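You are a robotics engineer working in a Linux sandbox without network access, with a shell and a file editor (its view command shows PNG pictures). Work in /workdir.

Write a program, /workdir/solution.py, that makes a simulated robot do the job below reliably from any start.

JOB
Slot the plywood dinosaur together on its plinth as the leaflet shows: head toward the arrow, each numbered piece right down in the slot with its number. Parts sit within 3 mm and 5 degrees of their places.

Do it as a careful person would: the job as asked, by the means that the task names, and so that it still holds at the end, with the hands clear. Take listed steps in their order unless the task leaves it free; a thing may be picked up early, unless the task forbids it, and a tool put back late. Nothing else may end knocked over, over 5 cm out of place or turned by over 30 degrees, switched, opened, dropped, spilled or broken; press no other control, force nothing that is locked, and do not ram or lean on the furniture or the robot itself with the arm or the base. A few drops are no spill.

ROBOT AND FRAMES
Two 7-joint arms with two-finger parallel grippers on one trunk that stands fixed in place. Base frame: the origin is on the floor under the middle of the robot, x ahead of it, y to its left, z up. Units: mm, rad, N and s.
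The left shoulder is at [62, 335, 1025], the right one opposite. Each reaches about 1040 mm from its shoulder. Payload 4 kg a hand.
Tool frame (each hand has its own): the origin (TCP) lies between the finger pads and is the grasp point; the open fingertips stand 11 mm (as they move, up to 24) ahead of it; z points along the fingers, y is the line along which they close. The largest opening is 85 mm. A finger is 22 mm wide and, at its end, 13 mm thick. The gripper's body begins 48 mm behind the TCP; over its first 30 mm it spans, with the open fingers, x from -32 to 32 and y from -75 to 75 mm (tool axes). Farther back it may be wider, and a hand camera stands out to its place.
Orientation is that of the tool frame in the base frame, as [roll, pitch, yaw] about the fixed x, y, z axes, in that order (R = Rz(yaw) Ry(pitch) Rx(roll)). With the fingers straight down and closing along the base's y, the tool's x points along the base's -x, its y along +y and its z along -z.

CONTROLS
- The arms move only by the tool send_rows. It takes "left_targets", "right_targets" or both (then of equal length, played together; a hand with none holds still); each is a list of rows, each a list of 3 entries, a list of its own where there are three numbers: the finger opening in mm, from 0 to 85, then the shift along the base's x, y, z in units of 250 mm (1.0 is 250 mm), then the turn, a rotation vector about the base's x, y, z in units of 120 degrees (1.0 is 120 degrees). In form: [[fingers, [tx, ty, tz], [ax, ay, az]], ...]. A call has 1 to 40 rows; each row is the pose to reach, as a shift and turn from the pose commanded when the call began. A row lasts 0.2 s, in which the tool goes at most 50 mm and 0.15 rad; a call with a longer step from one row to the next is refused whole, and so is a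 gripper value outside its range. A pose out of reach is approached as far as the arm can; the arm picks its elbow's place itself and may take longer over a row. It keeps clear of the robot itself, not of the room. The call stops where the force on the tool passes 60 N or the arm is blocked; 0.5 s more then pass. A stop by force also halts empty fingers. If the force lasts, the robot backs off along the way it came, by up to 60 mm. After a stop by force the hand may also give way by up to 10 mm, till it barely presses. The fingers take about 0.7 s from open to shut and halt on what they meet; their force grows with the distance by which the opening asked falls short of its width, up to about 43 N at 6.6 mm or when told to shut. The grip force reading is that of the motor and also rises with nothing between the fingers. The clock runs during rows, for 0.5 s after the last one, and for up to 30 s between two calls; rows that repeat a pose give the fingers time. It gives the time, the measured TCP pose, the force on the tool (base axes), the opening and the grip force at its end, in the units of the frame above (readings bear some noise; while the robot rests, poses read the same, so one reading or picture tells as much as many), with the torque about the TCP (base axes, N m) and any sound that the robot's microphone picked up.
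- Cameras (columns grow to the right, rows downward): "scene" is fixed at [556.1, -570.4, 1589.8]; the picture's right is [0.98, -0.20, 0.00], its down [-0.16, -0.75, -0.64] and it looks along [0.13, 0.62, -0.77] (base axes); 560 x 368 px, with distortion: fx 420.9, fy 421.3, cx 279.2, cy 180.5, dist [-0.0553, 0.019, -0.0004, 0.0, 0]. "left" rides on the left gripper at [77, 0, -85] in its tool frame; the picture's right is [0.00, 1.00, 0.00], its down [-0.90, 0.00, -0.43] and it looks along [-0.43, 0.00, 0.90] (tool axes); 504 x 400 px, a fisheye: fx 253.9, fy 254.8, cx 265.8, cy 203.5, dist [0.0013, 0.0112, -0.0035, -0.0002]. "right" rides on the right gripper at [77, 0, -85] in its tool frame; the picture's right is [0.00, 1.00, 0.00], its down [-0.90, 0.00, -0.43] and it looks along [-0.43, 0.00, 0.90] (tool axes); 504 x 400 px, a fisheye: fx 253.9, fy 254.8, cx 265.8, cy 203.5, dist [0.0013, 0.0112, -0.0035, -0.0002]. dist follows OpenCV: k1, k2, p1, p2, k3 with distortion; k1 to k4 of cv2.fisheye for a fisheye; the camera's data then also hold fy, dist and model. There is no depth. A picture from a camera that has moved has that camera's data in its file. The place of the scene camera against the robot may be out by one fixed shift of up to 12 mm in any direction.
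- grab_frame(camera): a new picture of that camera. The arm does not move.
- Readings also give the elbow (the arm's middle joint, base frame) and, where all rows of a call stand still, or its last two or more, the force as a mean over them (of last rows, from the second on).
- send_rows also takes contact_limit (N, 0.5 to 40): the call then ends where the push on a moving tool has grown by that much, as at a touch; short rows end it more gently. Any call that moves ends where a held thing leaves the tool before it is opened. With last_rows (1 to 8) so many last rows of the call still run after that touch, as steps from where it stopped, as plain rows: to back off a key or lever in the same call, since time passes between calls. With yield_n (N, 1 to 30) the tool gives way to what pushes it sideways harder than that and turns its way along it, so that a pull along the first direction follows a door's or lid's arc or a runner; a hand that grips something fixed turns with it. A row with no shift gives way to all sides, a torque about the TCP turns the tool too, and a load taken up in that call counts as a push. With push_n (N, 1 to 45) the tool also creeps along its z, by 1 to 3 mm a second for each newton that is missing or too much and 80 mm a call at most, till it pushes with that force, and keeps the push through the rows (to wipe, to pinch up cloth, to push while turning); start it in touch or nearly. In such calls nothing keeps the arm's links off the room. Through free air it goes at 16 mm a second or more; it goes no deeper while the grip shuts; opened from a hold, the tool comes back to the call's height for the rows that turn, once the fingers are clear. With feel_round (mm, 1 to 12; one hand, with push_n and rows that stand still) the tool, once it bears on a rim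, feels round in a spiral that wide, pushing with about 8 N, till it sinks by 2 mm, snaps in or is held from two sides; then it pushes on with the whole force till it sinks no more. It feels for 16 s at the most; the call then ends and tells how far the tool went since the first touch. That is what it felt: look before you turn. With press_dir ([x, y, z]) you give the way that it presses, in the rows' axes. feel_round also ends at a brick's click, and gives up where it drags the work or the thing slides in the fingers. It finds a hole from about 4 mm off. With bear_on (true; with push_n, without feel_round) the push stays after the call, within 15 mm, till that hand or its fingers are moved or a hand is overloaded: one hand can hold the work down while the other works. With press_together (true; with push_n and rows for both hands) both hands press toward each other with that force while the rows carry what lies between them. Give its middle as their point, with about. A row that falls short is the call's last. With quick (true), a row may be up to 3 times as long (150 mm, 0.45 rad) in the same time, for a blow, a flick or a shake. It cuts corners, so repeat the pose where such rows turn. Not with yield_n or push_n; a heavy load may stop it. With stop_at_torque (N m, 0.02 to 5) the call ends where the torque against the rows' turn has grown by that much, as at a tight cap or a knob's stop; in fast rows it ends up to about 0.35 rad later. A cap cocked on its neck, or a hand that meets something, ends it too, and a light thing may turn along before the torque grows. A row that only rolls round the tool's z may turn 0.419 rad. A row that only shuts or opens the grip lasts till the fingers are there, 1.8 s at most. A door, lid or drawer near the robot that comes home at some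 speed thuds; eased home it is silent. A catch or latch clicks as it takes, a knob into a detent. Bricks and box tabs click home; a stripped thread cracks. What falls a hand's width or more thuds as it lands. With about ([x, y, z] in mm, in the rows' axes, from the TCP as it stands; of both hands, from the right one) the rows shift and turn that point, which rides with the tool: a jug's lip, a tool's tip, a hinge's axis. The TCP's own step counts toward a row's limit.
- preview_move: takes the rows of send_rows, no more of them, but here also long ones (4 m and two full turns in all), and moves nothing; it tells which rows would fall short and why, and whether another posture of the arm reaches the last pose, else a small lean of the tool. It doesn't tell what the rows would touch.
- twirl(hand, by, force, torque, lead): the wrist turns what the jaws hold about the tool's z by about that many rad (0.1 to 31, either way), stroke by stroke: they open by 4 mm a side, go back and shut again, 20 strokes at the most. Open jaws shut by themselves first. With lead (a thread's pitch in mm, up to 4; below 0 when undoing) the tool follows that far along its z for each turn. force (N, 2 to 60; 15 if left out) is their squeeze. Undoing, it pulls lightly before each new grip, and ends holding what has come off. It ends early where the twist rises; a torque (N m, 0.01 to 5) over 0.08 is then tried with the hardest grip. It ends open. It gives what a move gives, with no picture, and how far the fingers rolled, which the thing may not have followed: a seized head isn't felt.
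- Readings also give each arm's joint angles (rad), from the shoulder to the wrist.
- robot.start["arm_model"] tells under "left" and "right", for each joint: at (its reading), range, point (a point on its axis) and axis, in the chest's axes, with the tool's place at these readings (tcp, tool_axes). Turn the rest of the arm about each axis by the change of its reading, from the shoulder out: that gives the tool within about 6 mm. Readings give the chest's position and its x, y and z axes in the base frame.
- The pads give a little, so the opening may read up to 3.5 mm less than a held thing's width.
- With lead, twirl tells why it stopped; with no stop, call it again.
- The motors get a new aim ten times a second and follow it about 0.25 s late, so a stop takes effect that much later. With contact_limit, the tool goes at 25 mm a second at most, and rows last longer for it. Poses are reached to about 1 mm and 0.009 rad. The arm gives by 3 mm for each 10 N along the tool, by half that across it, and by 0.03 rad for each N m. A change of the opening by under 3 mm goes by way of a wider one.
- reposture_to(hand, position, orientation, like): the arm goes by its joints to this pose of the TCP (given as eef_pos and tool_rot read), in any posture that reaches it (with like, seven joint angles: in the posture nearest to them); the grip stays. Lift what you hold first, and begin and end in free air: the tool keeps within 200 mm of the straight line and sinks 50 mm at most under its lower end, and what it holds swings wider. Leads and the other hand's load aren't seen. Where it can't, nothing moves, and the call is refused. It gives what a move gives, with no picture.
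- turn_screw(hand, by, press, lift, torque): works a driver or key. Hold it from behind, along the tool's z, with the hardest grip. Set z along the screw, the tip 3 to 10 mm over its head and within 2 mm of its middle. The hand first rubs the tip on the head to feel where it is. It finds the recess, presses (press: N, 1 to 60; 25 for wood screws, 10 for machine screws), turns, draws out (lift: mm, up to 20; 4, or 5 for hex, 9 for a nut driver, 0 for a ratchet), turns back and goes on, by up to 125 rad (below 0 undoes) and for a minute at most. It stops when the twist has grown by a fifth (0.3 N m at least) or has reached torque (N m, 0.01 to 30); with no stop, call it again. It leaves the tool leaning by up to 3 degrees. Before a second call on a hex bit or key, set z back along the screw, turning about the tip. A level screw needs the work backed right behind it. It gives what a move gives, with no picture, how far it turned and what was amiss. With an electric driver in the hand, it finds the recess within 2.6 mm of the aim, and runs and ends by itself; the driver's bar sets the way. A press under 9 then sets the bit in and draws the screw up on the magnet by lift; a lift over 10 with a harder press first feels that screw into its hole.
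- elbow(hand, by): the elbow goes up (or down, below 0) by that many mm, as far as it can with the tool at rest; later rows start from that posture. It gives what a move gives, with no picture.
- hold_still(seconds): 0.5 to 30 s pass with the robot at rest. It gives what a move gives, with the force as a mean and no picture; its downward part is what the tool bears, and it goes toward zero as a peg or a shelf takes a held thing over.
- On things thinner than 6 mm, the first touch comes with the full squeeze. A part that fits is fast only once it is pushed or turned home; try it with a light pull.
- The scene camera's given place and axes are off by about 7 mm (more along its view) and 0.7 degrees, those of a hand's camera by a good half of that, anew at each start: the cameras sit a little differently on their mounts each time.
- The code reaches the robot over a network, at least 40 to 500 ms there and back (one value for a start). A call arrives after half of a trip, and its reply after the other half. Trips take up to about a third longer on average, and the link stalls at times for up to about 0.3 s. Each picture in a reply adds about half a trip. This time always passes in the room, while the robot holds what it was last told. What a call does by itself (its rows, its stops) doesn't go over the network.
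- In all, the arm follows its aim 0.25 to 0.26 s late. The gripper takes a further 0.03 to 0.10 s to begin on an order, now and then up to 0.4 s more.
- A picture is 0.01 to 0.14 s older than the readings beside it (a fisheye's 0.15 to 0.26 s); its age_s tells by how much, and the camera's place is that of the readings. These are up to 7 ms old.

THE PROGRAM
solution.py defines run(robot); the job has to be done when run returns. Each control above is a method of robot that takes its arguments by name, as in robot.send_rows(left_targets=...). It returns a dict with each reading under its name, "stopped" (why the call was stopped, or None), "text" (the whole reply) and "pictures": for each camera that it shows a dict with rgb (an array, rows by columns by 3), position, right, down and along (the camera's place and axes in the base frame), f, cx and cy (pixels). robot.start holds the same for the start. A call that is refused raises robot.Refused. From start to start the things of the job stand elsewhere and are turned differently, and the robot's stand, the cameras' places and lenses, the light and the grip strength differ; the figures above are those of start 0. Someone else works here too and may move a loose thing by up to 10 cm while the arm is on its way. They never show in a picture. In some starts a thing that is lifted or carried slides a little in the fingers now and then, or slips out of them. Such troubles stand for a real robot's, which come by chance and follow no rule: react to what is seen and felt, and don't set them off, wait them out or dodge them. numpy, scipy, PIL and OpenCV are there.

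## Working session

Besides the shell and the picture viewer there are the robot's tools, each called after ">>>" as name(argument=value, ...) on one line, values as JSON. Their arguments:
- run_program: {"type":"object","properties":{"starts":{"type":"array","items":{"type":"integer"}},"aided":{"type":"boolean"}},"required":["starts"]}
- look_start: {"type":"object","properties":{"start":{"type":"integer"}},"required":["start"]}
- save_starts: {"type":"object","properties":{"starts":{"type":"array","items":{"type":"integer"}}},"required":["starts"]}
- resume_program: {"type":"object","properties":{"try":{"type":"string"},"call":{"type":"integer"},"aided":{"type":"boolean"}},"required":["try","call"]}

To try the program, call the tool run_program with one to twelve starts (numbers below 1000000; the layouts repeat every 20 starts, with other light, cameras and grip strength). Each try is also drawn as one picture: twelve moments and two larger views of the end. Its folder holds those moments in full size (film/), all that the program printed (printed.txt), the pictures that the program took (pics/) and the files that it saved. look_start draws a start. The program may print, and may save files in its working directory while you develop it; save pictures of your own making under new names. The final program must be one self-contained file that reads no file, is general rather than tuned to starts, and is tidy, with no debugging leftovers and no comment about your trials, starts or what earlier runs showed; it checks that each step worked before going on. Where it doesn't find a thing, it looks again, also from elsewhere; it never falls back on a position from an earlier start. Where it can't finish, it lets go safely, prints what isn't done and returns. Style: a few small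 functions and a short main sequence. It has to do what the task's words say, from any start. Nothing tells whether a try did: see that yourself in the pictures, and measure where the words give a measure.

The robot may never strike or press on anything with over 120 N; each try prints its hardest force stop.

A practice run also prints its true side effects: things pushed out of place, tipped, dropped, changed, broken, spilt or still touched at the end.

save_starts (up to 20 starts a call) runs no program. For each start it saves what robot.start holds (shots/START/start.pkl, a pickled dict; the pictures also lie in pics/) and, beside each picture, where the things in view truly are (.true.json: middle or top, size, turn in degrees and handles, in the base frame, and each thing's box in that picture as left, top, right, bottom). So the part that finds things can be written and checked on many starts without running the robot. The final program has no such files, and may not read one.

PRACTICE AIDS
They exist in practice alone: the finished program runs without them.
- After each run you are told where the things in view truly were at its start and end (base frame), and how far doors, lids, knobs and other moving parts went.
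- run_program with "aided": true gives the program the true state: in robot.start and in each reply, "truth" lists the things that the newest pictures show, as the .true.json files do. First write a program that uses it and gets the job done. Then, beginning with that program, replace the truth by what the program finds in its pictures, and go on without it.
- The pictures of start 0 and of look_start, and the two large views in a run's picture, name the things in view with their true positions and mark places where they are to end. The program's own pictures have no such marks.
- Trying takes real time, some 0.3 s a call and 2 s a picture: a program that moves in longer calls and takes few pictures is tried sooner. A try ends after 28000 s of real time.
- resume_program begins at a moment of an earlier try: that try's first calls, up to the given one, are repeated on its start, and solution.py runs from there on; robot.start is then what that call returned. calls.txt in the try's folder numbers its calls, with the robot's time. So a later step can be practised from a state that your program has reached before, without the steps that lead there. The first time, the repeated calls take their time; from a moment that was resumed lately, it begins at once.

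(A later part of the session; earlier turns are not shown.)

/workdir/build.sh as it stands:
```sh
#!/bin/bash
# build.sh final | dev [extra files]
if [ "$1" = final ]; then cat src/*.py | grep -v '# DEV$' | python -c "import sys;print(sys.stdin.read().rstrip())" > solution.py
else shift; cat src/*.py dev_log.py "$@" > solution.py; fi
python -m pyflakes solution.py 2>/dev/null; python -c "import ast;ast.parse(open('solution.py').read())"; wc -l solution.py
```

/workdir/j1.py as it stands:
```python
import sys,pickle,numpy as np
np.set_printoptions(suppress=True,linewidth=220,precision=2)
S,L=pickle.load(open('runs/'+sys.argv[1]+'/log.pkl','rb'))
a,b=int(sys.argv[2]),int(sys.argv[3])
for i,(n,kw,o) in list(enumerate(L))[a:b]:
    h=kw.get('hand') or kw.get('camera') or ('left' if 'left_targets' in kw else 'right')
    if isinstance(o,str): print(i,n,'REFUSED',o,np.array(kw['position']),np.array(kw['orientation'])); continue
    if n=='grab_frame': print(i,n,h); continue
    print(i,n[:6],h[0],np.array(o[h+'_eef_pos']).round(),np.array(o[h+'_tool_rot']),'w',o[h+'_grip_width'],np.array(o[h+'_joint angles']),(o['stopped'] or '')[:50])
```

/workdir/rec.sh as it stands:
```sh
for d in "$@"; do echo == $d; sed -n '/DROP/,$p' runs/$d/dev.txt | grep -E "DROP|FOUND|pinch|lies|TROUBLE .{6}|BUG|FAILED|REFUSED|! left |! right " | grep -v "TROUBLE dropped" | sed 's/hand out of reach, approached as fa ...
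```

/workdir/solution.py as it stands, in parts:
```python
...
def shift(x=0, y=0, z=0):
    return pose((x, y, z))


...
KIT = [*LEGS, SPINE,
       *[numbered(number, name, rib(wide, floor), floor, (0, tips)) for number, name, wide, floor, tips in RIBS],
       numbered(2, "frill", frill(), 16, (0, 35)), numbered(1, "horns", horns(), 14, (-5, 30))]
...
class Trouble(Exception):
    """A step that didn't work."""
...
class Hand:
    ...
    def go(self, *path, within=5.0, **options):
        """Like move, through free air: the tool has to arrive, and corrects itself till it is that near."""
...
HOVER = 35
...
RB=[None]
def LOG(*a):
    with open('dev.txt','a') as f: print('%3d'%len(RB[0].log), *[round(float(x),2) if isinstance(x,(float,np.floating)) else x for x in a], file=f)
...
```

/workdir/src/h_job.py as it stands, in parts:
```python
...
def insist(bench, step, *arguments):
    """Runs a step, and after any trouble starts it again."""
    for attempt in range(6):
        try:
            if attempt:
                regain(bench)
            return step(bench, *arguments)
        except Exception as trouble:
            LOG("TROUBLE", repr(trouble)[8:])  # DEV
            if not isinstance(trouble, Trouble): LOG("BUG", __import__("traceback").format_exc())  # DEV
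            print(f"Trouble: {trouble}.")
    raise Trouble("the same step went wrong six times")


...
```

>>> run_program(starts=[28,30,31,33], aided=true)

```text
start 28: the program ran to its end; ended at 1209 s after 646 calls; force stops 0; side effects: none; picture: runs/028_start28/film.png
truly, at the start (base frame, mm): model plinth middle [689.0, -60.0, 749.0], turned 65.0 degrees; fore leg piece middle [755.0, 229.0, 790.0], turned -90.0 degrees; hind leg piece middle [755.0, 117.0, 790.0], turned -90.0 degrees; dinosaur spine middle [643.0, 225.0, 772.0], turned -90.0 degrees; horn piece middle [699.0, 196.0, 779.0], turned -90.0 degrees; neck frill middle [755.0, 343.0, 780.0], turned -90.0 degrees; shoulder rib middle [587.0, 109.0, 776.0], turned -90.0 degrees; chest rib middle [699.0, 347.0, 781.0], turned -90.0 degrees; belly rib middle [699.0, 111.0, 785.0], turned -90.0 degrees; flank rib middle [587.0, 347.0, 778.0], turned -90.0 degrees; loin rib middle [587.0, 255.0, 773.0], turned -90.0 degrees; large tail bone middle [699.0, 257.0, 769.0], turned -90.0 degrees; small tail bone middle [587.0, 183.0, 767.0], turned -90.0 degrees; green plug middle [562.0, 516.0, 746.0], turned 180.0 degrees; blue plug middle [605.0, 538.0, 746.0], turned 180.0 degrees; yellow plug middle [691.0, 506.0, 746.0], turned 180.0 degrees
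truly, at the end (base frame, mm): model plinth middle [623.0, -65.0, 749.0], turned -135.0 degrees; fore leg piece middle [668.0, -20.0, 789.0], turned -45.0 degrees; hind leg piece middle [579.0, -109.0, 789.0], turned -45.0 degrees; dinosaur spine middle [623.0, -65.0, 824.0], turned -135.0 degrees; horn piece middle [700.0, 12.0, 846.0], turned -45.0 degrees; neck frill middle [685.0, -3.0, 842.0], turned -44.0 degrees; shoulder rib middle [653.0, -35.0, 830.0], turned -45.0 degrees; chest rib middle [638.0, -50.0, 828.0], turned -46.0 degrees; belly rib middle [623.0, -65.0, 826.0], turned -47.0 degrees; flank rib middle [608.0, -80.0, 831.0], turned -45.0 degrees; loin rib middle [594.0, -94.0, 833.0], turned -45.0 degrees; large tail bone middle [562.0, -126.0, 826.0], turned -45.0 degrees; small tail bone middle [546.0, -142.0, 821.0], turned -46.0 degrees; plywood dinosaur leaflet middle [968.0, -59.0, 873.0], turned -101.0 degrees; planet gear middle [596.0, -380.0, 747.0], turned -90.0 degrees
[]

start 30: the program ran to its end; ended at 3973 s after 1371 calls; force stops 0; side effects: tri rib1 on the floor; picture: runs/028_start30/film.png
truly, at the start (base frame, mm): model plinth middle [680.0, -228.0, 749.0], turned -33.0 degrees; fore leg piece middle [755.0, 129.0, 790.0], turned -90.0 degrees; hind leg piece middle [755.0, 17.0, 790.0], turned -90.0 degrees; dinosaur spine middle [643.0, 125.0, 772.0], turned -90.0 degrees; horn piece middle [699.0, 96.0, 779.0], turned -90.0 degrees; neck frill middle [755.0, 243.0, 780.0], turned -90.0 degrees; shoulder rib middle [587.0, 9.0, 776.0], turned -90.0 degrees; chest rib middle [699.0, 247.0, 781.0], turned -90.0 degrees; belly rib middle [699.0, 11.0, 785.0], turned -90.0 degrees; flank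 rib middle [587.0, 247.0, 778.0], turned -90.0 degrees; loin rib middle [587.0, 155.0, 773.0], turned -90.0 degrees; large tail bone middle [699.0, 157.0, 769.0], turned -90.0 degrees; small tail bone middle [587.0, 83.0, 767.0], turned -90.0 degrees; green plug middle [562.0, 416.0, 746.0], turned 180.0 degrees
truly, at the end (base frame, mm): model plinth middle [628.0, -155.0, 749.0], turned -131.0 degrees; fore leg piece middle [669.0, -107.0, 789.0], turned -40.0 degrees; hind leg piece middle [587.0, -203.0, 789.0], turned -40.0 degrees; dinosaur spine middle [627.0, -156.0, 824.0], turned -130.0 degrees; horn piece middle [699.0, 96.0, 779.0], turned -90.0 degrees; neck frill middle [755.0, 243.0, 780.0], turned -90.0 degrees; chest rib middle [641.0, -139.0, 828.0], turned -40.0 degrees; belly rib middle [628.0, -155.0, 826.0], turned -41.0 degrees; flank rib middle [614.0, -171.0, 831.0], turned -40.0 degrees; loin rib middle [601.0, -187.0, 833.0], turned -41.0 degrees; large tail bone middle [572.0, -221.0, 826.0], turned -40.0 degrees; small tail bone middle [574.0, -69.0, 761.0], turned -67.0 degrees; planet gear middle [681.0, -485.0, 747.0], turned -83.0 degrees; ring gear middle [611.0, -600.0, 747.0], turned -90.0 degrees; planet gear middle [721.0, -570.0, 747.0], turned -76.0 degrees; plywood dinosaur leaflet middle [940.0, -121.0, 873.0], turned -79.0 degrees

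start 31: the program ran to its end; ended at 1446 s after 711 calls; force stops 0; side effects: none; picture: runs/028_start31/film.png
truly, at the start (base frame, mm): model plinth middle [674.0, -292.0, 749.0], turned -145.0 degrees; fore leg piece middle [755.0, 129.0, 790.0], turned -90.0 degrees; hind leg piece middle [755.0, 17.0, 790.0], turned -90.0 degrees; dinosaur spine middle [643.0, 125.0, 772.0], turned -90.0 degrees; horn piece middle [699.0, 96.0, 779.0], turned -90.0 degrees; neck frill middle [755.0, 243.0, 780.0], turned -90.0 degrees; shoulder rib middle [587.0, 9.0, 776.0], turned -90.0 degrees; chest rib middle [699.0, 247.0, 781.0], turned -90.0 degrees; belly rib middle [699.0, 11.0, 785.0], turned -90.0 degrees; flank rib middle [587.0, 247.0, 778.0], turned -90.0 degrees; loin rib middle [587.0, 155.0, 773.0], turned -90.0 degrees; large tail bone middle [699.0, 157.0, 769.0], turned -90.0 degrees; small tail bone middle [587.0, 83.0, 767.0], turned -90.0 degrees; planet gear middle [596.0, -480.0, 747.0], turned -90.0 degrees; planet gear middle [681.0, -485.0, 747.0], turned -83.0 degrees; green plug middle [562.0, 416.0, 746.0], turned 180.0 degrees
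truly, at the end (base frame, mm): model plinth middle [622.0, -163.0, 749.0], turned -135.0 degrees; fore leg piece middle [666.0, -118.0, 789.0], turned -45.0 degrees; hind leg piece middle [577.0, -207.0, 789.0], turned -45.0 degrees; dinosaur spine middle [621.0, -163.0, 824.0], turned -135.0 degrees; horn piece middle [699.0, -86.0, 846.0], turned -45.0 degrees; neck frill middle [684.0, -101.0, 842.0], turned -44.0 degrees; shoulder rib middle [652.0, -133.0, 830.0], turned -45.0 degrees; chest rib middle [637.0, -148.0, 828.0], turned -45.0 degrees; belly rib middle [622.0, -162.0, 826.0], turned -45.0 degrees; flank rib middle [607.0, -177.0, 831.0], turned -46.0 degrees; loin rib middle [592.0, -192.0, 833.0], turned 135.0 degrees; large tail bone middle [560.0, -224.0, 826.0], turned -46.0 degrees; small tail bone middle [544.0, -239.0, 821.0], turned -45.0 degrees; plywood dinosaur leaflet middle [951.0, -128.0, 873.0], turned -103.0 degrees; planet gear middle [596.0, -480.0, 747.0], turned -90.0 degrees
[]

start 33: the program ran to its end; ended at 759 s after 308 calls; force stops 0; side effects: none; picture: runs/028_start33/film.png
truly, at the start (base frame, mm): model plinth middle [627.0, -223.0, 749.0], turned 73.0 degrees; fore leg piece middle [755.0, 129.0, 790.0], turned -90.0 degrees; hind leg piece middle [755.0, 17.0, 790.0], turned -90.0 degrees; dinosaur spine middle [643.0, 125.0, 772.0], turned -90.0 degrees; horn piece middle [699.0, 96.0, 779.0], turned -90.0 degrees; neck frill middle [755.0, 243.0, 780.0], turned -90.0 degrees; shoulder rib middle [587.0, 9.0, 776.0], turned -90.0 degrees; chest rib middle [699.0, 247.0, 781.0], turned -90.0 degrees; belly rib middle [699.0, 11.0, 785.0], turned -90.0 degrees; flank rib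 middle [587.0, 247.0, 778.0], turned -90.0 degrees; loin rib middle [587.0, 155.0, 773.0], turned -90.0 degrees; large tail bone middle [699.0, 157.0, 769.0], turned -90.0 degrees; small tail bone middle [587.0, 83.0, 767.0], turned -90.0 degrees; green plug middle [562.0, 416.0, 746.0], turned 180.0 degrees; blue plug middle [605.0, 438.0, 746.0], turned 180.0 degrees; red plug middle [648.0, 452.0, 746.0], turned 180.0 degrees
truly, at the end (base frame, mm): model plinth middle [624.0, -157.0, 749.0], turned -134.0 degrees; fore leg piece middle [668.0, -112.0, 789.0], turned -44.0 degrees; hind leg piece middle [718.0, 152.0, 798.0], turned 109.0 degrees; dinosaur spine middle [643.0, 125.0, 772.0], turned -90.0 degrees; horn piece middle [699.0, 96.0, 779.0], turned -90.0 degrees; neck frill middle [755.0, 243.0, 780.0], turned -90.0 degrees; shoulder rib middle [587.0, 9.0, 776.0], turned -90.0 degrees; chest rib middle [699.0, 247.0, 781.0], turned -90.0 degrees; belly rib middle [699.0, 11.0, 785.0], turned -90.0 degrees; flank rib middle [587.0, 247.0, 778.0], turned -90.0 degrees; loin rib middle [587.0, 155.0, 773.0], turned -90.0 degrees; large tail bone middle [699.0, 157.0, 769.0], turned -90.0 degrees; small tail bone middle [587.0, 83.0, 767.0], turned -90.0 degrees; planet gear middle [596.0, -480.0, 747.0], turned -90.0 degrees; green plug middle [562.0, 416.0, 746.0], turned 180.0 degrees; planet gear middle [681.0, -485.0, 747.0], turned -83.0 degrees
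```

```bash
cd /workdir; ./rec.sh 028_start28 028_start30 028_start31 028_start33 | cut -c1-170
```

```text
== 028_start28
377 DROP flank rib (6) 1.21 [592.3 264.4 963.9]
427   FOUND? 0.84 [664.92 194.38 759.53] [-0.02  0.02 -1.  ] ('true', [665.0, 195.0, 758.0], 90)
431   pinch left 66.74 edge 506.5 [ 0.02  0.   -1.  ] [0. 0. 1.] [ 0.44 12.08  6.7 ] 0
437   pinched 67.7 [-0.42 -0.51 -0.08] [-0.7, 0.1, -0.3]
442   in pinch 0.72 [-0.76  5.1   0.  ] [0.   0.   1.25]
450   lies [509.55 180.   743.  ] ('true', [511.0, 180.0, 743.0], 90)
492 DROP loin rib (7) 0.1 [590.8 263.  833.6]
== 028_start30
185 DROP hind legs 1.28 [705.8 -31.2 974.1]
273   FOUND? 0.54 [ 721.99 -229.49  744.26] [-0. -0. -1.] ('true', [722.0, -231.0, 743.0], 90)
329   FOUND? 0.58 [ 721.78 -229.82  743.56] [-0.01 -0.   -1.  ] ('true', [722.0, -231.0, 743.0], 90)
335   pinch right 40.53 edge 507.0 [ 0.12 -0.23 -0.97] [-0.25  0.03  0.97] [ 7.6  66.95  1.47] 0
343   pinched 43.1 [ 0.14 -0.27 -2.23] [-0.8, 0.1, 4.0]
348   in pinch 0.79 [-1.02 -1.25  0.  ] [-0.    0.    0.35]
356   lies [519.71 180.   743.  ] ('true', [519.0, 180.0, 743.0], 90)
429 DROP shoulder rib (3) 0.18 [589.5  17.7 851.1]
483   FOUND? 0.72 [547.2   16.62 750.39] [-0.29 -0.18 -0.94] ('true', [546.0, 17.0, 750.0], 99)
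487   pinch left 11.03 edge 507.0 [ 0.    0.28 -0.96] [0.02 0.25 0.97] [-24.43   1.41  -0.29] 0
493   pinched 12.5 [-0.04 -0.01  0.07] [-0.1, 0.3, -0.9]
494 TROUBLE 'the left hand was stopped on its way')
697 TROUBLE "the model or the shoulder rib (3) isn't where it should be")
697 FAILED shoulder rib (3)
827 DROP large tail bone (8) 0.03 [699.3 165.  815. ]
875 DROP small tail bone (9) 1.47 [570.7 -60.8 945.4]
925   FOUND? 0.32 [562.4  142.3  754.33] [-0.68 -0.5  -0.53] ('true', [574.0, -69.0, 761.0], 0)
969   FOUND? 0.3 [681.54 411.22 762.12] [ 0.23 -0.59 -0.77] ('true', [574.0, -69.0, 761.0], 0)
1013   FOUND? 0.33 [517.59 305.85 750.11] [ 0.65 -0.29 -0.7 ] ('true', [574.0, -69.0, 761.0], 0)
1041   FOUND? 0.34 [517.42 397.57 749.67] [ 0.71 -0.03 -0.71] ('true', [574.0, -69.0, 761.0], 0)
1071   FOUND? 0.32 [ 517.78 -168.15  759.23] [-0.87  0.14 -0.48] ('true', [574.0, -69.0, 761.0], 0)
1123 TROUBLE "the model or the small tail bone (9) isn't where it should be")
1215   FOUND? 0.34 [680.69 410.8  763.42] [ 0.23 -0.59 -0.77] ('true', [574.0, -69.0, 761.0], 0)
1267   FOUND? 0.33 [517.41 316.13 750.22] [-0.62 -0.4  -0.68] ('true', [574.0, -69.0, 761.0], 0)
1287   FOUND? 0.35 [517.54 370.23 750.72] [ 0.72 -0.13 -0.68] ('true', [574.0, -69.0, 761.0], 0)
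1369 TROUBLE "the model or the small tail bone (9) isn't where it should be")
1369 FAILED small tail bone (9)
== 028_start31
263 DROP belly rib (5) 0.46 [699.2  19.7 902.7]
317   FOUND? 0.87 [676.66  21.7  759.31] [ 0.01 -0.02 -1.  ] ('true', [677.0, 22.0, 758.0], 90)
321   pinch left 28.49 edge 506.0 [-0.1  -0.23 -0.97] [0.24 0.07 0.97] [-10.3   47.18   0.29] 0
327   pinched 28.1 [ 0.45 -0.02 -3.16] [-0.9, 1.1, 4.5]
332   in pinch 0.44 [-3.08 -1.29 -0.  ] [-0.    0.   -4.06]
340   lies [511.01 180.   743.  ] ('true', [512.0, 179.0, 743.0], 90)
409 DROP loin rib (7) 0.68 [586.3 163.4 911.6]
459   FOUND? 0.86 [618.21 155.66 758.93] [-0.04  0.04 -1.  ] ('true', [619.0, 155.0, 758.0], 90)
463   pinch left 56.31 edge 505.5 [ 0.09  0.2  -0.97] [0.24 0.05 0.97] [20.16 29.31  2.07] 0
469   pinched 0.2 [-0.03  0.7  -4.32] [-4.6, 0.2, 8.7]
470 TROUBLE 'the fingers missed the loin rib (7)')
515   FOUND? 0.87 [619.49 125.17 759.75] [-0.02  0.05  1.  ] ('true', [620.0, 125.0, 758.0], 90)
519   pinch left 11.59 edge 505.5 [ 0.05 -0.02 -1.  ] [0. 0. 1.] [22.24 -2.89 -0.3 ] 0
525   pinched 12.2 [-0.04  0.07 -0.42] [-0.1, 0.1, 0.5]
530   in pinch 0.67 [-0.3   1.64  0.  ] [-0.    0.    0.72]
538   lies [507.51 180.   743.  ] ('true', [510.0, 179.0, 743.0], 90)
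606 DROP small tail bone (9) 0.78 [587.6  92.3 916. ]
== 028_start33
203 DROP hind legs 0.89 [754.5  32.9 958.6]
253   FOUND? 0.76 [717.84 151.94 800.65] [ 0. -1.  0.] ('true', [718.0, 152.0, 798.0], 180)
257 TROUBLE "the fallen piece lies where the fingers can't get hold of it")
302   FOUND? 0.73 [717.67 151.88 800.7 ] [ 0. -1.  0.] ('true', [718.0, 152.0, 798.0], 180)
306 TROUBLE "the fallen piece lies where the fingers can't get hold of it")
306 FAILED hind legs
```

```bash
cd /workdir; ls shots/17 shots/17/pics start0/pics; python - <<'E'
import json
d=json.load(open('shots/17/pics/000_scene.true.json'))
for t in (d if isinstance(d,list) else d.get('things',d)): print(str(t)[:260])
E
```

```text
shots/17:
pics
start.pkl

shots/17/pics:
000_left.json
000_left.png
000_left.true.json
000_right.json
000_right.png
000_right.true.json
000_scene.json
000_scene.png
000_scene.true.json

start0/pics:
000_left.json
000_left.png
000_right.json
000_right.png
000_scene.json
000_scene.png
{'name': 'model plinth', 'centre': [704.0, -268.0, 749.0], 'size': [190.0, 104.0, 18.0], 'yaw': 12.0, 'tilt': 0, 'foot_top_z': [740.0, 758.0], 'box': [373, 112, 437, 201]}
{'name': 'fore leg piece', 'centre': [755.0, 129.0, 790.0], 'size': [66.0, 6.0, 87.0], 'yaw': -90.0, 'tilt': 0, 'foot_top_z': [746.0, 833.0], 'box': [206, 107, 239, 126]}
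{'name': 'hind leg piece', 'centre': [755.0, 17.0, 790.0], 'size': [82.0, 6.0, 87.0], 'yaw': -90.0, 'tilt': 0, 'foot_top_z': [746.0, 833.0], 'box': [255, 109, 293, 129]}
{'name': 'dinosaur spine', 'centre': [643.0, 125.0, 772.0], 'size': [312.0, 6.0, 52.0], 'yaw': -90.0, 'tilt': 0, 'foot_top_z': [746.0, 798.0], 'box': [148, 162, 294, 178]}
{'name': 'horn piece', 'centre': [699.0, 96.0, 779.0], 'size': [46.0, 6.0, 66.0], 'yaw': -90.0, 'tilt': 0, 'foot_top_z': [746.0, 812.0], 'box': [223, 137, 246, 150]}
{'name': 'neck frill', 'centre': [755.0, 243.0, 780.0], 'size': [86.0, 6.0, 68.0], 'yaw': -90.0, 'tilt': 0, 'foot_top_z': [746.0, 814.0], 'box': [151, 109, 191, 125]}
{'name': 'shoulder rib', 'centre': [587.0, 9.0, 776.0], 'size': [60.0, 6.0, 60.0], 'yaw': -90.0, 'tilt': 0, 'foot_top_z': [746.0, 806.0], 'box': [260, 192, 288, 203]}
{'name': 'chest rib', 'centre': [699.0, 247.0, 781.0], 'size': [76.0, 6.0, 70.0], 'yaw': -90.0, 'tilt': 0, 'foot_top_z': [746.0, 816.0], 'box': [150, 133, 186, 148]}
{'name': 'belly rib', 'centre': [699.0, 11.0, 785.0], 'size': [90.0, 6.0, 77.0], 'yaw': -90.0, 'tilt': 0, 'foot_top_z': [746.0, 823.0], 'box': [255, 137, 297, 153]}
{'name': 'flank rib', 'centre': [587.0, 247.0, 778.0], 'size': [68.0, 6.0, 65.0], 'yaw': -90.0, 'tilt': 0, 'foot_top_z': [746.0, 811.0], 'box': [145, 185, 178, 198]}
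{'name': 'loin rib', 'centre': [587.0, 155.0, 773.0], 'size': [52.0, 6.0, 55.0], 'yaw': -90.0, 'tilt': 0, 'foot_top_z': [746.0, 801.0], 'box': [192, 190, 217, 200]}
{'name': 'large tail bone', 'centre': [699.0, 157.0, 769.0], 'size': [40.0, 6.0, 46.0], 'yaw': -90.0, 'tilt': 0, 'foot_top_z': [746.0, 792.0], 'box': [200, 139, 218, 150]}
{'name': 'small tail bone', 'centre': [587.0, 83.0, 767.0], 'size': [30.0, 6.0, 42.0], 'yaw': -90.0, 'tilt': 0, 'foot_top_z': [746.0, 788.0], 'box': [232, 193, 247, 201]}
{'name': 'green plug', 'centre': [562.0, 416.0, 746.0], 'size': [16.0, 12.0, 32.0], 'yaw': 180.0, 'tilt': 90, 'foot_top_z': [740.0, 752.0]}
{'name': 'blue plug', 'centre': [605.0, 438.0, 746.0], 'size': [16.0, 12.0, 32.0], 'yaw': 180.0, 'tilt': 90, 'foot_top_z': [740.0, 752.0]}
{'name': 'planet gear', 'centre': [596.0, -480.0, 747.0], 'size': [39.0, 39.0, 14.0], 'yaw': -90.0, 'tilt': 0, 'foot_top_z': [740.0, 754.0]}
```

View /workdir/runs/028_start31/film.png

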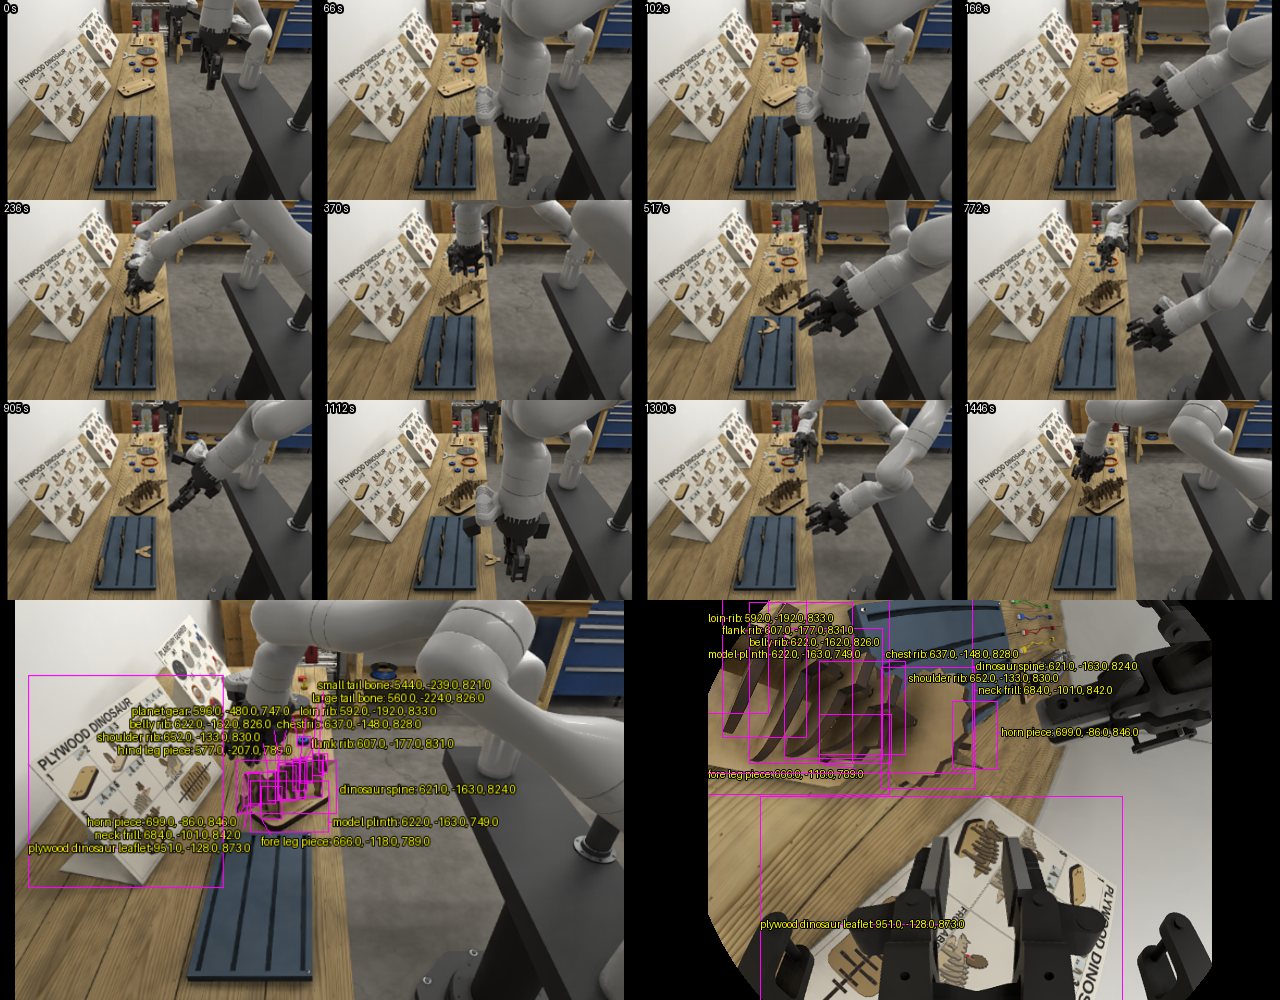

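```bash
cd /workdir; ls runs/028_start31/pics | grep png | tr '\n' ' '; python - <<'E'
from PIL import Image
import glob
fs=sorted(glob.glob('/workdir/runs/028_start31/pics/*_left.png'))
print(len(fs))
E
```

```text
000_left.png 000_right.png 000_scene.png 007_left.png 013_right.png 017_right.png 022_right.png 027_right.png 032_right.png 037_right.png 039_right.png 051_right.png 053_right.png 065_right.png 067_right.png 078_right.png 085_left.png 089_left.png 095_left.png 099_left.png 104_left.png 109_left.png 111_left.png 114_left.png 116_left.png 118_left.png 121_left.png 126_left.png 141_left.png 142_right.png 144_left.png 145_right.png 153_left.png 154_right.png 159_left.png 171_left.png 172_right.png 174_left.png 175_right.png 182_left.png 183_right.png 187_left.png 205_right.png 206_left.png 209_right.png 210_left.png 220_right.png 221_left.png 226_left.png 241_left.png 242_right.png 244_left.png 245_right.png 258_left.png 259_right.png 263_left.png 275_left.png 276_right.png 278_left.png 279_right.png 289_left.png 290_right.png 294_left.png 315_right.png 320_left.png 324_left.png 329_left.png 331_left.png 333_left.png 335_left.png 337_left.png 339_left.png 343_left.png 348_left.png 352_left.png 357_left.png 361_left.png 365_left.png 377_left.png 384_scene.png 385_left.png 399_left.png 400_right.png 402_left.png 403_right.png 412_left.png 413_right.png 417_left.png 429_left.png 430_right.png 432_left.png 433_right.png 443_left.png 444_right.png 449_left.png 469_right.png 474_left.png 478_left.png 482_left.png 484_left.png 486_left.png 488_left.png 491_left.png 493_left.png 497_left.png 501_left.png 506_left.png 510_left.png 514_left.png 528_right.png 533_left.png 537_left.png 541_left.png 543_left.png 545_left.png 547_left.png 549_left.png 552_left.png 556_left.png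 560_left.png 564_left.png 569_left.png 573_left.png 584_left.png 591_scene.png 592_left.png 605_left.png 606_right.png 608_left.png 609_right.png 619_left.png 620_right.png 624_left.png 635_left.png 636_right.png 638_left.png 639_right.png 648_left.png 649_right.png 653_left.png 673_right.png 678_left.png 692_left.png 693_right.png 695_left.png 696_right.png 706_left.png 707_right.png 711_left.png 723_left.png 724_right.png 726_left.png 727_right.png 737_left.png 738_right.png 742_left.png 753_left.png 754_right.png 756_left.png 757_right.png 768_left.png 769_right.png 770_scene.png 106
```

```bash
cd /workdir; python - <<'E'
from PIL import Image
d='/workdir/runs/028_start31/pics/'
fs=['449_left','497_left','552_left','584_left','606_right','609_right']
W=Image.new('RGB',(1512,800))
for k,f in enumerate(fs): W.paste(Image.open(d+f+'.png'),(504*(k%3),400*(k//3)))
W.save('v/faces.png')
E
```

```text
(no output)
```

View /workdir/v/faces.png

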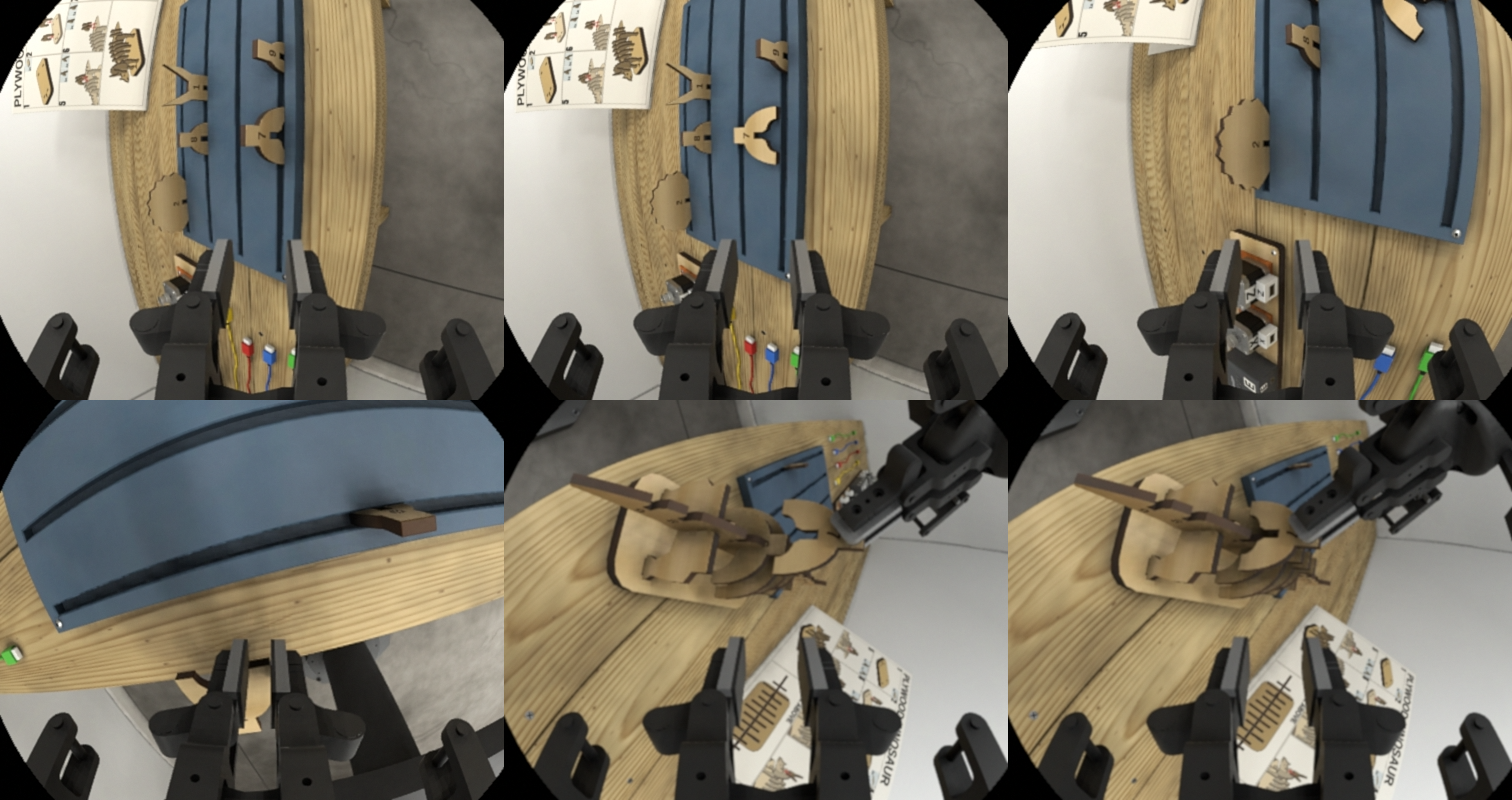

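```bash
cd /workdir; python - <<'E'
from PIL import Image
d='/workdir/runs/028_start31/pics/'
fs=['506_left','564_left','569_left']
W=Image.new('RGB',(1500,500))
for k,f in enumerate(fs): W.paste(Image.open(d+f+'.png').crop((140,70,390,320)).resize((500,500),Image.LANCZOS),(500*k,0))
W.save('v/faces.png')
E
```

```text
(no output)
```

View /workdir/v/faces.png

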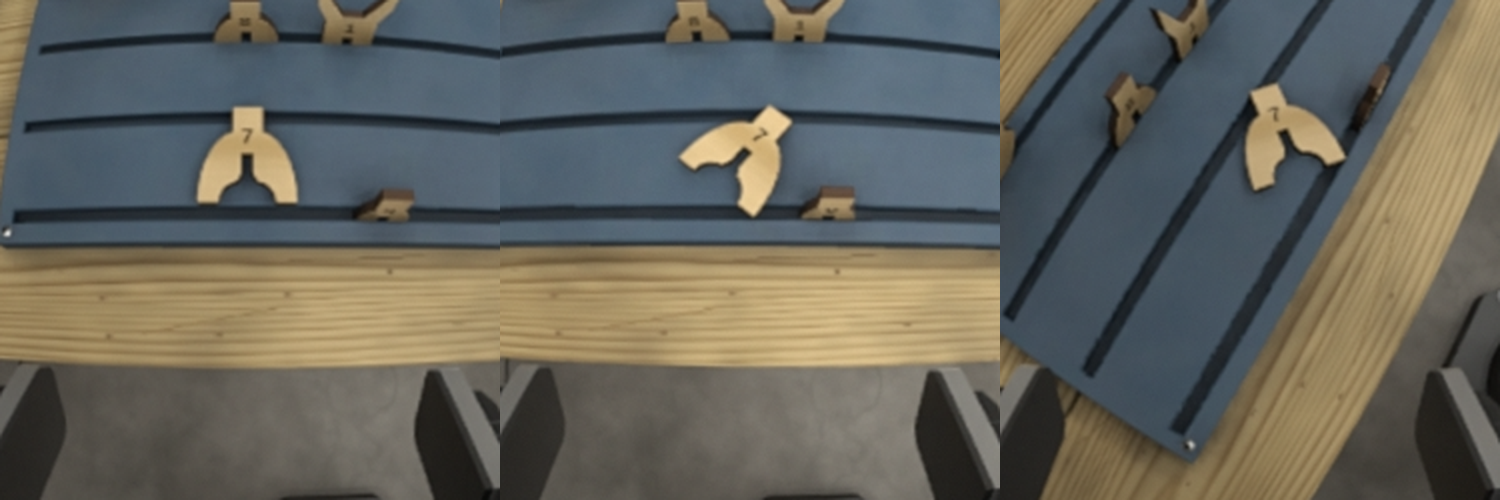

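```bash
cd /workdir; python - <<'E'
from PIL import Image
d='/workdir/runs/028_start31/pics/'
fs=['348_left','352_left','357_left']
W=Image.new('RGB',(1500,500))
for k,f in enumerate(fs): W.paste(Image.open(d+f+'.png').crop((140,50,440,350)).resize((500,500),Image.LANCZOS),(500*k,0))
W.save('v/faces.png')
E
```

```text
(no output)
```

View /workdir/v/faces.png

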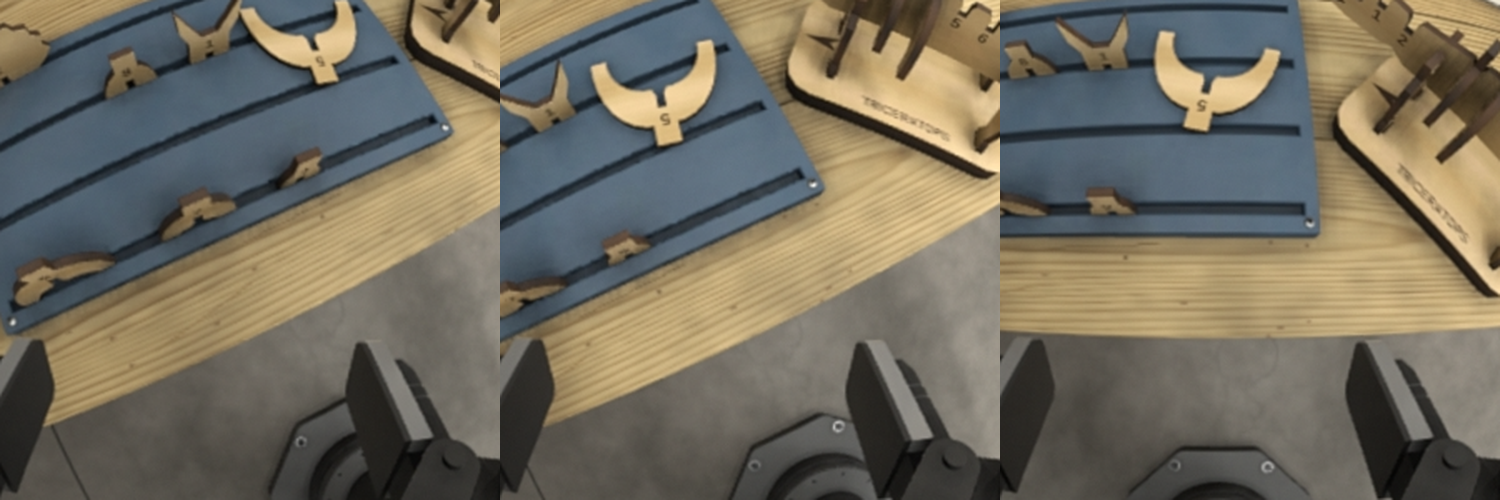

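```bash
cd /workdir; cat > dev_giveup.py <<'E'
_insert = insert
def insert(hand, model, piece):
    k = 2 if int(RB[0].start['pictures']['scene']['rgb'].sum()) % 2 else 3
    if KIT.index(piece) == k:
        LOG('forced', piece.name)
        hand.go(model.at @ piece.seat @ shift(y=piece.meets + HOVER) @ hand.hold, step=15)
        raise Trouble('forced')
    return _insert(hand, model, piece)
E
./build.sh dev dev_giveup.py; sed -i 's/for attempt in range(6):/for attempt in range(2):/' solution.py; python - <<'E'
import pickle
for s in range(20):
    try: print(s, int(pickle.load(open(f'/workdir/shots/{s}/start.pkl','rb'))['pictures']['scene']['rgb'].sum())%2, end='; ')
    except Exception as e: pass
E
```

```text
1200 solution.py
0 0; 1 1; 2 0; 3 0; 4 1; 5 1; 6 1; 7 0; 8 1; 9 1; 10 0; 11 1; 12 1; 13 0; 14 1; 15 0; 16 1; 17 1; 18 0; 19 1; 
```

>>> run_program(starts=[2,4])

```text
start 2: the program ran to its end; ended at 589 s after 284 calls; force stops 0; side effects: none; picture: runs/029_start2/film.png
truly, at the start (base frame, mm): model plinth middle [706.0, -144.0, 749.0], turned 62.0 degrees; fore leg piece middle [755.0, 229.0, 790.0], turned -90.0 degrees; hind leg piece middle [755.0, 117.0, 790.0], turned -90.0 degrees; dinosaur spine middle [643.0, 225.0, 772.0], turned -90.0 degrees; horn piece middle [699.0, 196.0, 779.0], turned -90.0 degrees; neck frill middle [755.0, 343.0, 780.0], turned -90.0 degrees; shoulder rib middle [587.0, 109.0, 776.0], turned -90.0 degrees; chest rib middle [699.0, 347.0, 781.0], turned -90.0 degrees; belly rib middle [699.0, 111.0, 785.0], turned -90.0 degrees; flank rib middle [587.0, 347.0, 778.0], turned -90.0 degrees; loin rib middle [587.0, 255.0, 773.0], turned -90.0 degrees; large tail bone middle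 [699.0, 257.0, 769.0], turned -90.0 degrees; small tail bone middle [587.0, 183.0, 767.0], turned -90.0 degrees; planet gear middle [596.0, -380.0, 747.0], turned -90.0 degrees; planet gear middle [681.0, -385.0, 747.0], turned -83.0 degrees; green plug middle [562.0, 516.0, 746.0], turned 180.0 degrees
truly, at the end (base frame, mm): model plinth middle [628.0, -66.0, 749.0], turned -134.0 degrees; fore leg piece middle [672.0, -21.0, 789.0], turned -44.0 degrees; hind leg piece middle [585.0, -112.0, 789.0], turned -44.0 degrees; dinosaur spine middle [643.0, 225.0, 772.0], turned -90.0 degrees; horn piece middle [699.0, 196.0, 779.0], turned -90.0 degrees; neck frill middle [755.0, 343.0, 780.0], turned -90.0 degrees; shoulder rib middle [587.0, 109.0, 776.0], turned -90.0 degrees; chest rib middle [699.0, 347.0, 781.0], turned -90.0 degrees; belly rib middle [699.0, 111.0, 785.0], turned -90.0 degrees; flank rib middle [587.0, 347.0, 778.0], turned -90.0 degrees; loin rib middle [587.0, 255.0, 773.0], turned -90.0 degrees; large tail bone middle [699.0, 257.0, 769.0], turned -90.0 degrees; small tail bone middle [587.0, 183.0, 767.0], turned -90.0 degrees; yellow plug middle [691.0, 506.0, 746.0], turned 180.0 degrees; green plug middle [562.0, 516.0, 746.0], turned 180.0 degrees; blue plug middle [605.0, 538.0, 746.0], turned 180.0 degrees
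Trouble: forced.
Trouble: forced.
Giving up: the same step went wrong six times.
Trouble: the left hand didn't get to its place.
Trouble: the left hand didn't get to its place.
Not in place: spine, shoulder rib (3), chest rib (4), belly rib (5), flank rib (6), loin rib (7), large tail bone (8), small tail bone (9), frill (2), horns (1).

start 4: the program ran to its end; ended at 509 s after 256 calls; force stops 0; side effects: none; picture: runs/029_start4/film.png
truly, at the start (base frame, mm): model plinth middle [733.0, -311.0, 749.0], turned -168.0 degrees; fore leg piece middle [755.0, 79.0, 790.0], turned -90.0 degrees; hind leg piece middle [755.0, -33.0, 790.0], turned -90.0 degrees; dinosaur spine middle [643.0, 75.0, 772.0], turned -90.0 degrees; horn piece middle [699.0, 46.0, 779.0], turned -90.0 degrees; neck frill middle [755.0, 193.0, 780.0], turned -90.0 degrees; shoulder rib middle [587.0, -41.0, 776.0], turned -90.0 degrees; chest rib middle [699.0, 197.0, 781.0], turned -90.0 degrees; belly rib middle [699.0, -39.0, 785.0], turned -90.0 degrees; flank rib middle [587.0, 197.0, 778.0], turned -90.0 degrees; loin rib middle [587.0, 105.0, 773.0], turned -90.0 degrees; large tail bone middle [699.0, 107.0, 769.0], turned -90.0 degrees; small tail bone middle [587.0, 33.0, 767.0], turned -90.0 degrees; green plug middle [562.0, 366.0, 746.0], turned 180.0 degrees; blue plug middle [605.0, 388.0, 746.0], turned 180.0 degrees; yellow plug middle [691.0, 356.0, 746.0], turned 180.0 degrees
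truly, at the end (base frame, mm): model plinth middle [626.0, -210.0, 749.0], turned -134.0 degrees; fore leg piece middle [670.0, -165.0, 789.0], turned -44.0 degrees; hind leg piece middle [582.0, -256.0, 789.0], turned -44.0 degrees; dinosaur spine middle [625.0, -211.0, 824.0], turned -134.0 degrees; horn piece middle [699.0, 46.0, 779.0], turned -90.0 degrees; neck frill middle [755.0, 193.0, 780.0], turned -90.0 degrees; shoulder rib middle [587.0, -37.0, 776.0], turned -89.0 degrees; chest rib middle [699.0, 197.0, 781.0], turned -90.0 degrees; belly rib middle [699.0, -39.0, 785.0], turned -90.0 degrees; flank rib middle [587.0, 197.0, 778.0], turned -90.0 degrees; loin rib middle [587.0, 105.0, 773.0], turned -90.0 degrees; large tail bone middle [699.0, 107.0, 769.0], turned -90.0 degrees; small tail bone middle [587.0, 33.0, 767.0], turned -90.0 degrees; red plug middle [648.0, 402.0, 746.0], turned 180.0 degrees; planet gear middle [596.0, -530.0, 747.0], turned -90.0 degrees; yellow plug middle [691.0, 356.0, 746.0], turned 180.0 degrees
Trouble: forced.
Trouble: forced.
Giving up: the same step went wrong six times.
Not in place: shoulder rib (3), chest rib (4), belly rib (5), flank rib (6), loin rib (7), large tail bone (8), small tail bone (9), frill (2), horns (1).
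```

```bash
cd /workdir; sed -n '/forced/,$p' runs/029_start2/dev.txt | cut -c1-200 | head -50; python j1.py 029_start2 225 262
```

```text
242 forced spine
243 TROUBLE 'forced')
252 plinth 0.57 [628.62 -66.04 758.  ] -133.51
254 spine
259 forced spine
260 TROUBLE 'forced')
266    STOP stopped in row 10 (right hand): the force on the tool changed by as much as was asked; the commanded pose now 
268    ! left hand out of reach, approached as far as the arm can: row 2 (row 2: the arm would meet the other arm; short by 34.0 mm and 0.0 rad)
269    ! left hand out of reach, approached as far as the arm can: row 1 (row 1: the arm would meet the other arm; short by 31.0 mm and 0.0 rad)
270    ! left hand out of reach, approached as far as the arm can: row 1 (row 1: the arm would meet the other arm; short by 33.0 mm and 0.0 rad)
271    ! left hand out of reach, approached as far as the arm can: row 1 (row 1: the arm would meet the other arm; short by 32.0 mm and 0.0 rad)
272    ! left hand out of reach, approached as far as the arm can: row 1 (row 1: the arm would meet the other arm; short by 31.0 mm and 0.0 rad)
273    ! left hand out of reach, approached as far as the arm can: row 1 (row 1: the arm would meet the other arm; short by 29.0 mm and 0.0 rad)
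274    ! left hand out of reach, approached as far as the arm can: row 1 (row 1: the arm would meet the other arm; short by 32.0 mm and 0.0 rad)
275    ! left hand out of reach, approached as far as the arm can: row 1 (row 1: the arm would meet the other arm; short by 30.0 mm and 0.0 rad)
275 TROUBLE "the left hand didn't get to its place")
276    ! left hand out of reach, approached as far as the arm can: row 1 (row 1: the arm would meet the other arm; short by 31.0 mm and 0.0 rad)
277    ! left hand out of reach, approached as far as the arm can: row 1 (row 1: the arm would meet the other arm; short by 33.0 mm and 0.0 rad)
278    ! left hand out of reach, approached as far as the arm can: row 1 (row 1: the arm would meet the other arm; short by 31.0 mm and 0.0 rad)
279    ! left hand out of reach, approached as far as the arm can: row 1 (row 1: the arm would meet the other arm; short by 31.0 mm and 0.0 rad)
280    ! left hand out of reach, approached as far as the arm can: row 1 (row 1: the arm would meet the other arm; short by 31.0 mm and 0.0 rad)
281    ! left hand out of reach, approached as far as the arm can: row 1 (row 1: the arm would meet the other arm; short by 33.0 mm and 0.0 rad)
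282    ! left hand out of reach, approached as far as the arm can: row 1 (row 1: the arm would meet the other arm; short by 31.0 mm and 0.0 rad)
283    ! left hand out of reach, approached as far as the arm can: row 1 (row 1: the arm would meet the other arm; short by 31.0 mm and 0.0 rad)
283 TROUBLE "the left hand didn't get to its place")
225 send_r l [ 565.  287. 1016.] [-2.44 -0.13 -1.68] w 26.0 [-0.89  0.29 -1.04  2.06  0.45  0.24  1.2 ] 
226 repost l [ 500.  402. 1020.] [-3.14 -0.    0.  ] w 26.0 [-0.18  0.35 -0.03  1.51  0.01  1.27  0.15] 
227 send_r l [ 499.  402. 1020.] [3.13 0.   0.  ] w 26.0 [-0.19  0.35 -0.03  1.51  0.    1.28  0.16] 
228 send_r r [ 606. -199. 1020.] [ 2.09 -0.08  2.87] w 26.4 [ 0.11  0.7   0.62  1.58  1.77 -1.61  0.6 ] 
229 send_r r [ 614. -196. 1019.] [ 2.09 -0.08  2.87] w 26.4 [ 0.11  0.71  0.61  1.56  1.76 -1.6   0.58] 
230 repost r [ 644.  214. 1020.] [ 3.05 -0.62  1.56] w 26.4 [ 0.48  1.02 -0.44  0.53 -0.05  1.17  0.91] 
231 send_r r [649. 211. 836.] [-3.12 -0.52  1.57] w 26.4 [ 0.49  1.28 -0.43  0.48 -0.04  1.13  1.02] 
232 send_r r [643. 214. 841.] [-3.13 -0.52  1.57] w 26.4 [ 0.49  1.25 -0.43  0.54 -0.04  1.09  1.01] 
233 send_r r [639. 216. 796.] [-3.13 -0.52  1.57] w 26.4 [ 0.49  1.29 -0.43  0.59 -0.04  1.    1.04] 
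234 send_r r [643. 214. 792.] [-3.12 -0.53  1.55] w 26.4 [ 0.48  1.31 -0.43  0.56 -0.04  1.02  1.04] 
235 send_r r [644. 214. 792.] [-3.12 -0.53  1.56] w 6.0 [ 0.48  1.31 -0.43  0.56 -0.04  1.02  1.04] 
236 send_r r [644. 214. 807.] [-3.12 -0.53  1.55] w 6.0 [ 0.48  1.3  -0.43  0.54 -0.04  1.05  1.03] 
237 send_r r [645. 215. 942.] [ 3.12 -0.57  1.56] w 6.0 [ 0.49  1.13 -0.43  0.5  -0.05  1.18  0.95] 
238 send_r r [622. -76. 938.] [-3.13 -0.52  0.8 ] w 6.0 [ 0.11  0.57 -0.29  1.61 -0.17  0.52  0.62] 
239 repost l [ 555.  108. 1020.] [-2.17 -0.1  -2.48] w 26.0 [-0.84  0.85 -1.45  2.03  1.06  0.22  1.3 ] 
240 send_r l [553. 109. 982.] [-2.17 -0.1  -2.48] w 26.0 [-0.78  0.8  -1.24  2.08  1.13  0.02  1.26] 
241 send_r l [595.  54. 938.] [-2.18 -0.1  -2.47] w 26.0 [-0.38  0.74 -0.82  1.99  1.   -0.21  1.28] 
242 send_r r [620. -76. 913.] [-3.13 -0.53  0.8 ] w 6.0 [ 0.09  0.61 -0.32  1.67 -0.18  0.43  0.65] 
243 send_r l [ 593.   54. 1021.] [-2.18 -0.1  -2.47] w 26.0 [-0.61  0.79 -1.27  1.9   0.97  0.17  1.32] 
244 send_r r [ 618.  -75. 1021.] [-3.13 -0.53  0.81] w 6.0 [ 0.1   0.46 -0.29  1.5  -0.17  0.72  0.57] 
245 repost r [ 500. -402. 1020.] [3.14 0.   0.  ] w 6.0 [-0.14  0.35  0.03  1.51 -0.01  1.28  0.18] 
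246 send_r r [ 500. -402. 1020.] [-3.14 -0.01 -0.01] w 6.0 [-0.14  0.35  0.03  1.52 -0.01  1.27  0.17] 
247 repost l [ 500.  402. 1020.] [3.14 0.   0.  ] w 26.0 [-0.17  0.35 -0.01  1.51  0.    1.28  0.16] 
248 send_r l [ 500.  402. 1021.] [-3.14  0.    0.  ] w 26.0 [-0.17  0.35 -0.01  1.51  0.    1.28  0.16] 
249 repost l [ 559.  -66. 1020.] [-3.14 -0.35 -0.  ] w 26.0 [ 0.85  0.63  0.13  1.12  0.17  1.15 -0.81] 
250 send_r l [ 561.  -65. 1021.] [-3.14 -0.35 -0.  ] w 26.0 [ 0.85  0.63  0.13  1.11  0.17  1.15 -0.8 ] 
251 grab_frame left
252 repost l [ 500.  402. 1021.] [-3.14 -0.    0.  ] w 26.0 [-0.14  0.35  0.03  1.51 -0.01  1.28  0.17] 
253 send_r l [ 501.  402. 1019.] [3.14 0.01 0.  ] w 26.0 [-0.15  0.36  0.02  1.5  -0.01  1.29  0.17] 
254 send_r r [ 500. -401.  940.] [-3.14 -0.01 -0.01] w 6.0 [-0.14  0.42  0.03  1.68 -0.02  1.03  0.17] 
255 send_r r [622. -74. 939.] [-3.14 -0.53  0.8 ] w 6.0 [ 0.07  0.58 -0.36  1.62 -0.09  0.51  0.54] 
256 repost l [ 554.  108. 1020.] [-2.18 -0.1  -2.47] w 26.0 [-0.84  0.85 -1.45  2.03  1.09  0.22  1.26] 
257 send_r l [554. 108. 983.] [-2.17 -0.1  -2.48] w 26.0 [-0.78  0.8  -1.25  2.08  1.17  0.03  1.22] 
258 send_r l [590.  54. 935.] [-2.17 -0.1  -2.48] w 26.0 [-0.38  0.75 -0.81  2.    0.98 -0.23  1.31] 
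259 send_r r [621. -75. 912.] [-3.14 -0.53  0.8 ] w 6.0 [ 0.07  0.62 -0.36  1.66 -0.08  0.43  0.55] 
260 send_r r [ 618.  -78. 1022.] [-3.13 -0.52  0.81] w 6.0 [ 0.05  0.48 -0.38  1.49 -0.1   0.73  0.52] 
261 repost r [ 644.  214. 1020.] [ 3.05 -0.61  1.57] w 6.0 [ 0.48  1.02 -0.43  0.52 -0.06  1.18  0.91] 
```

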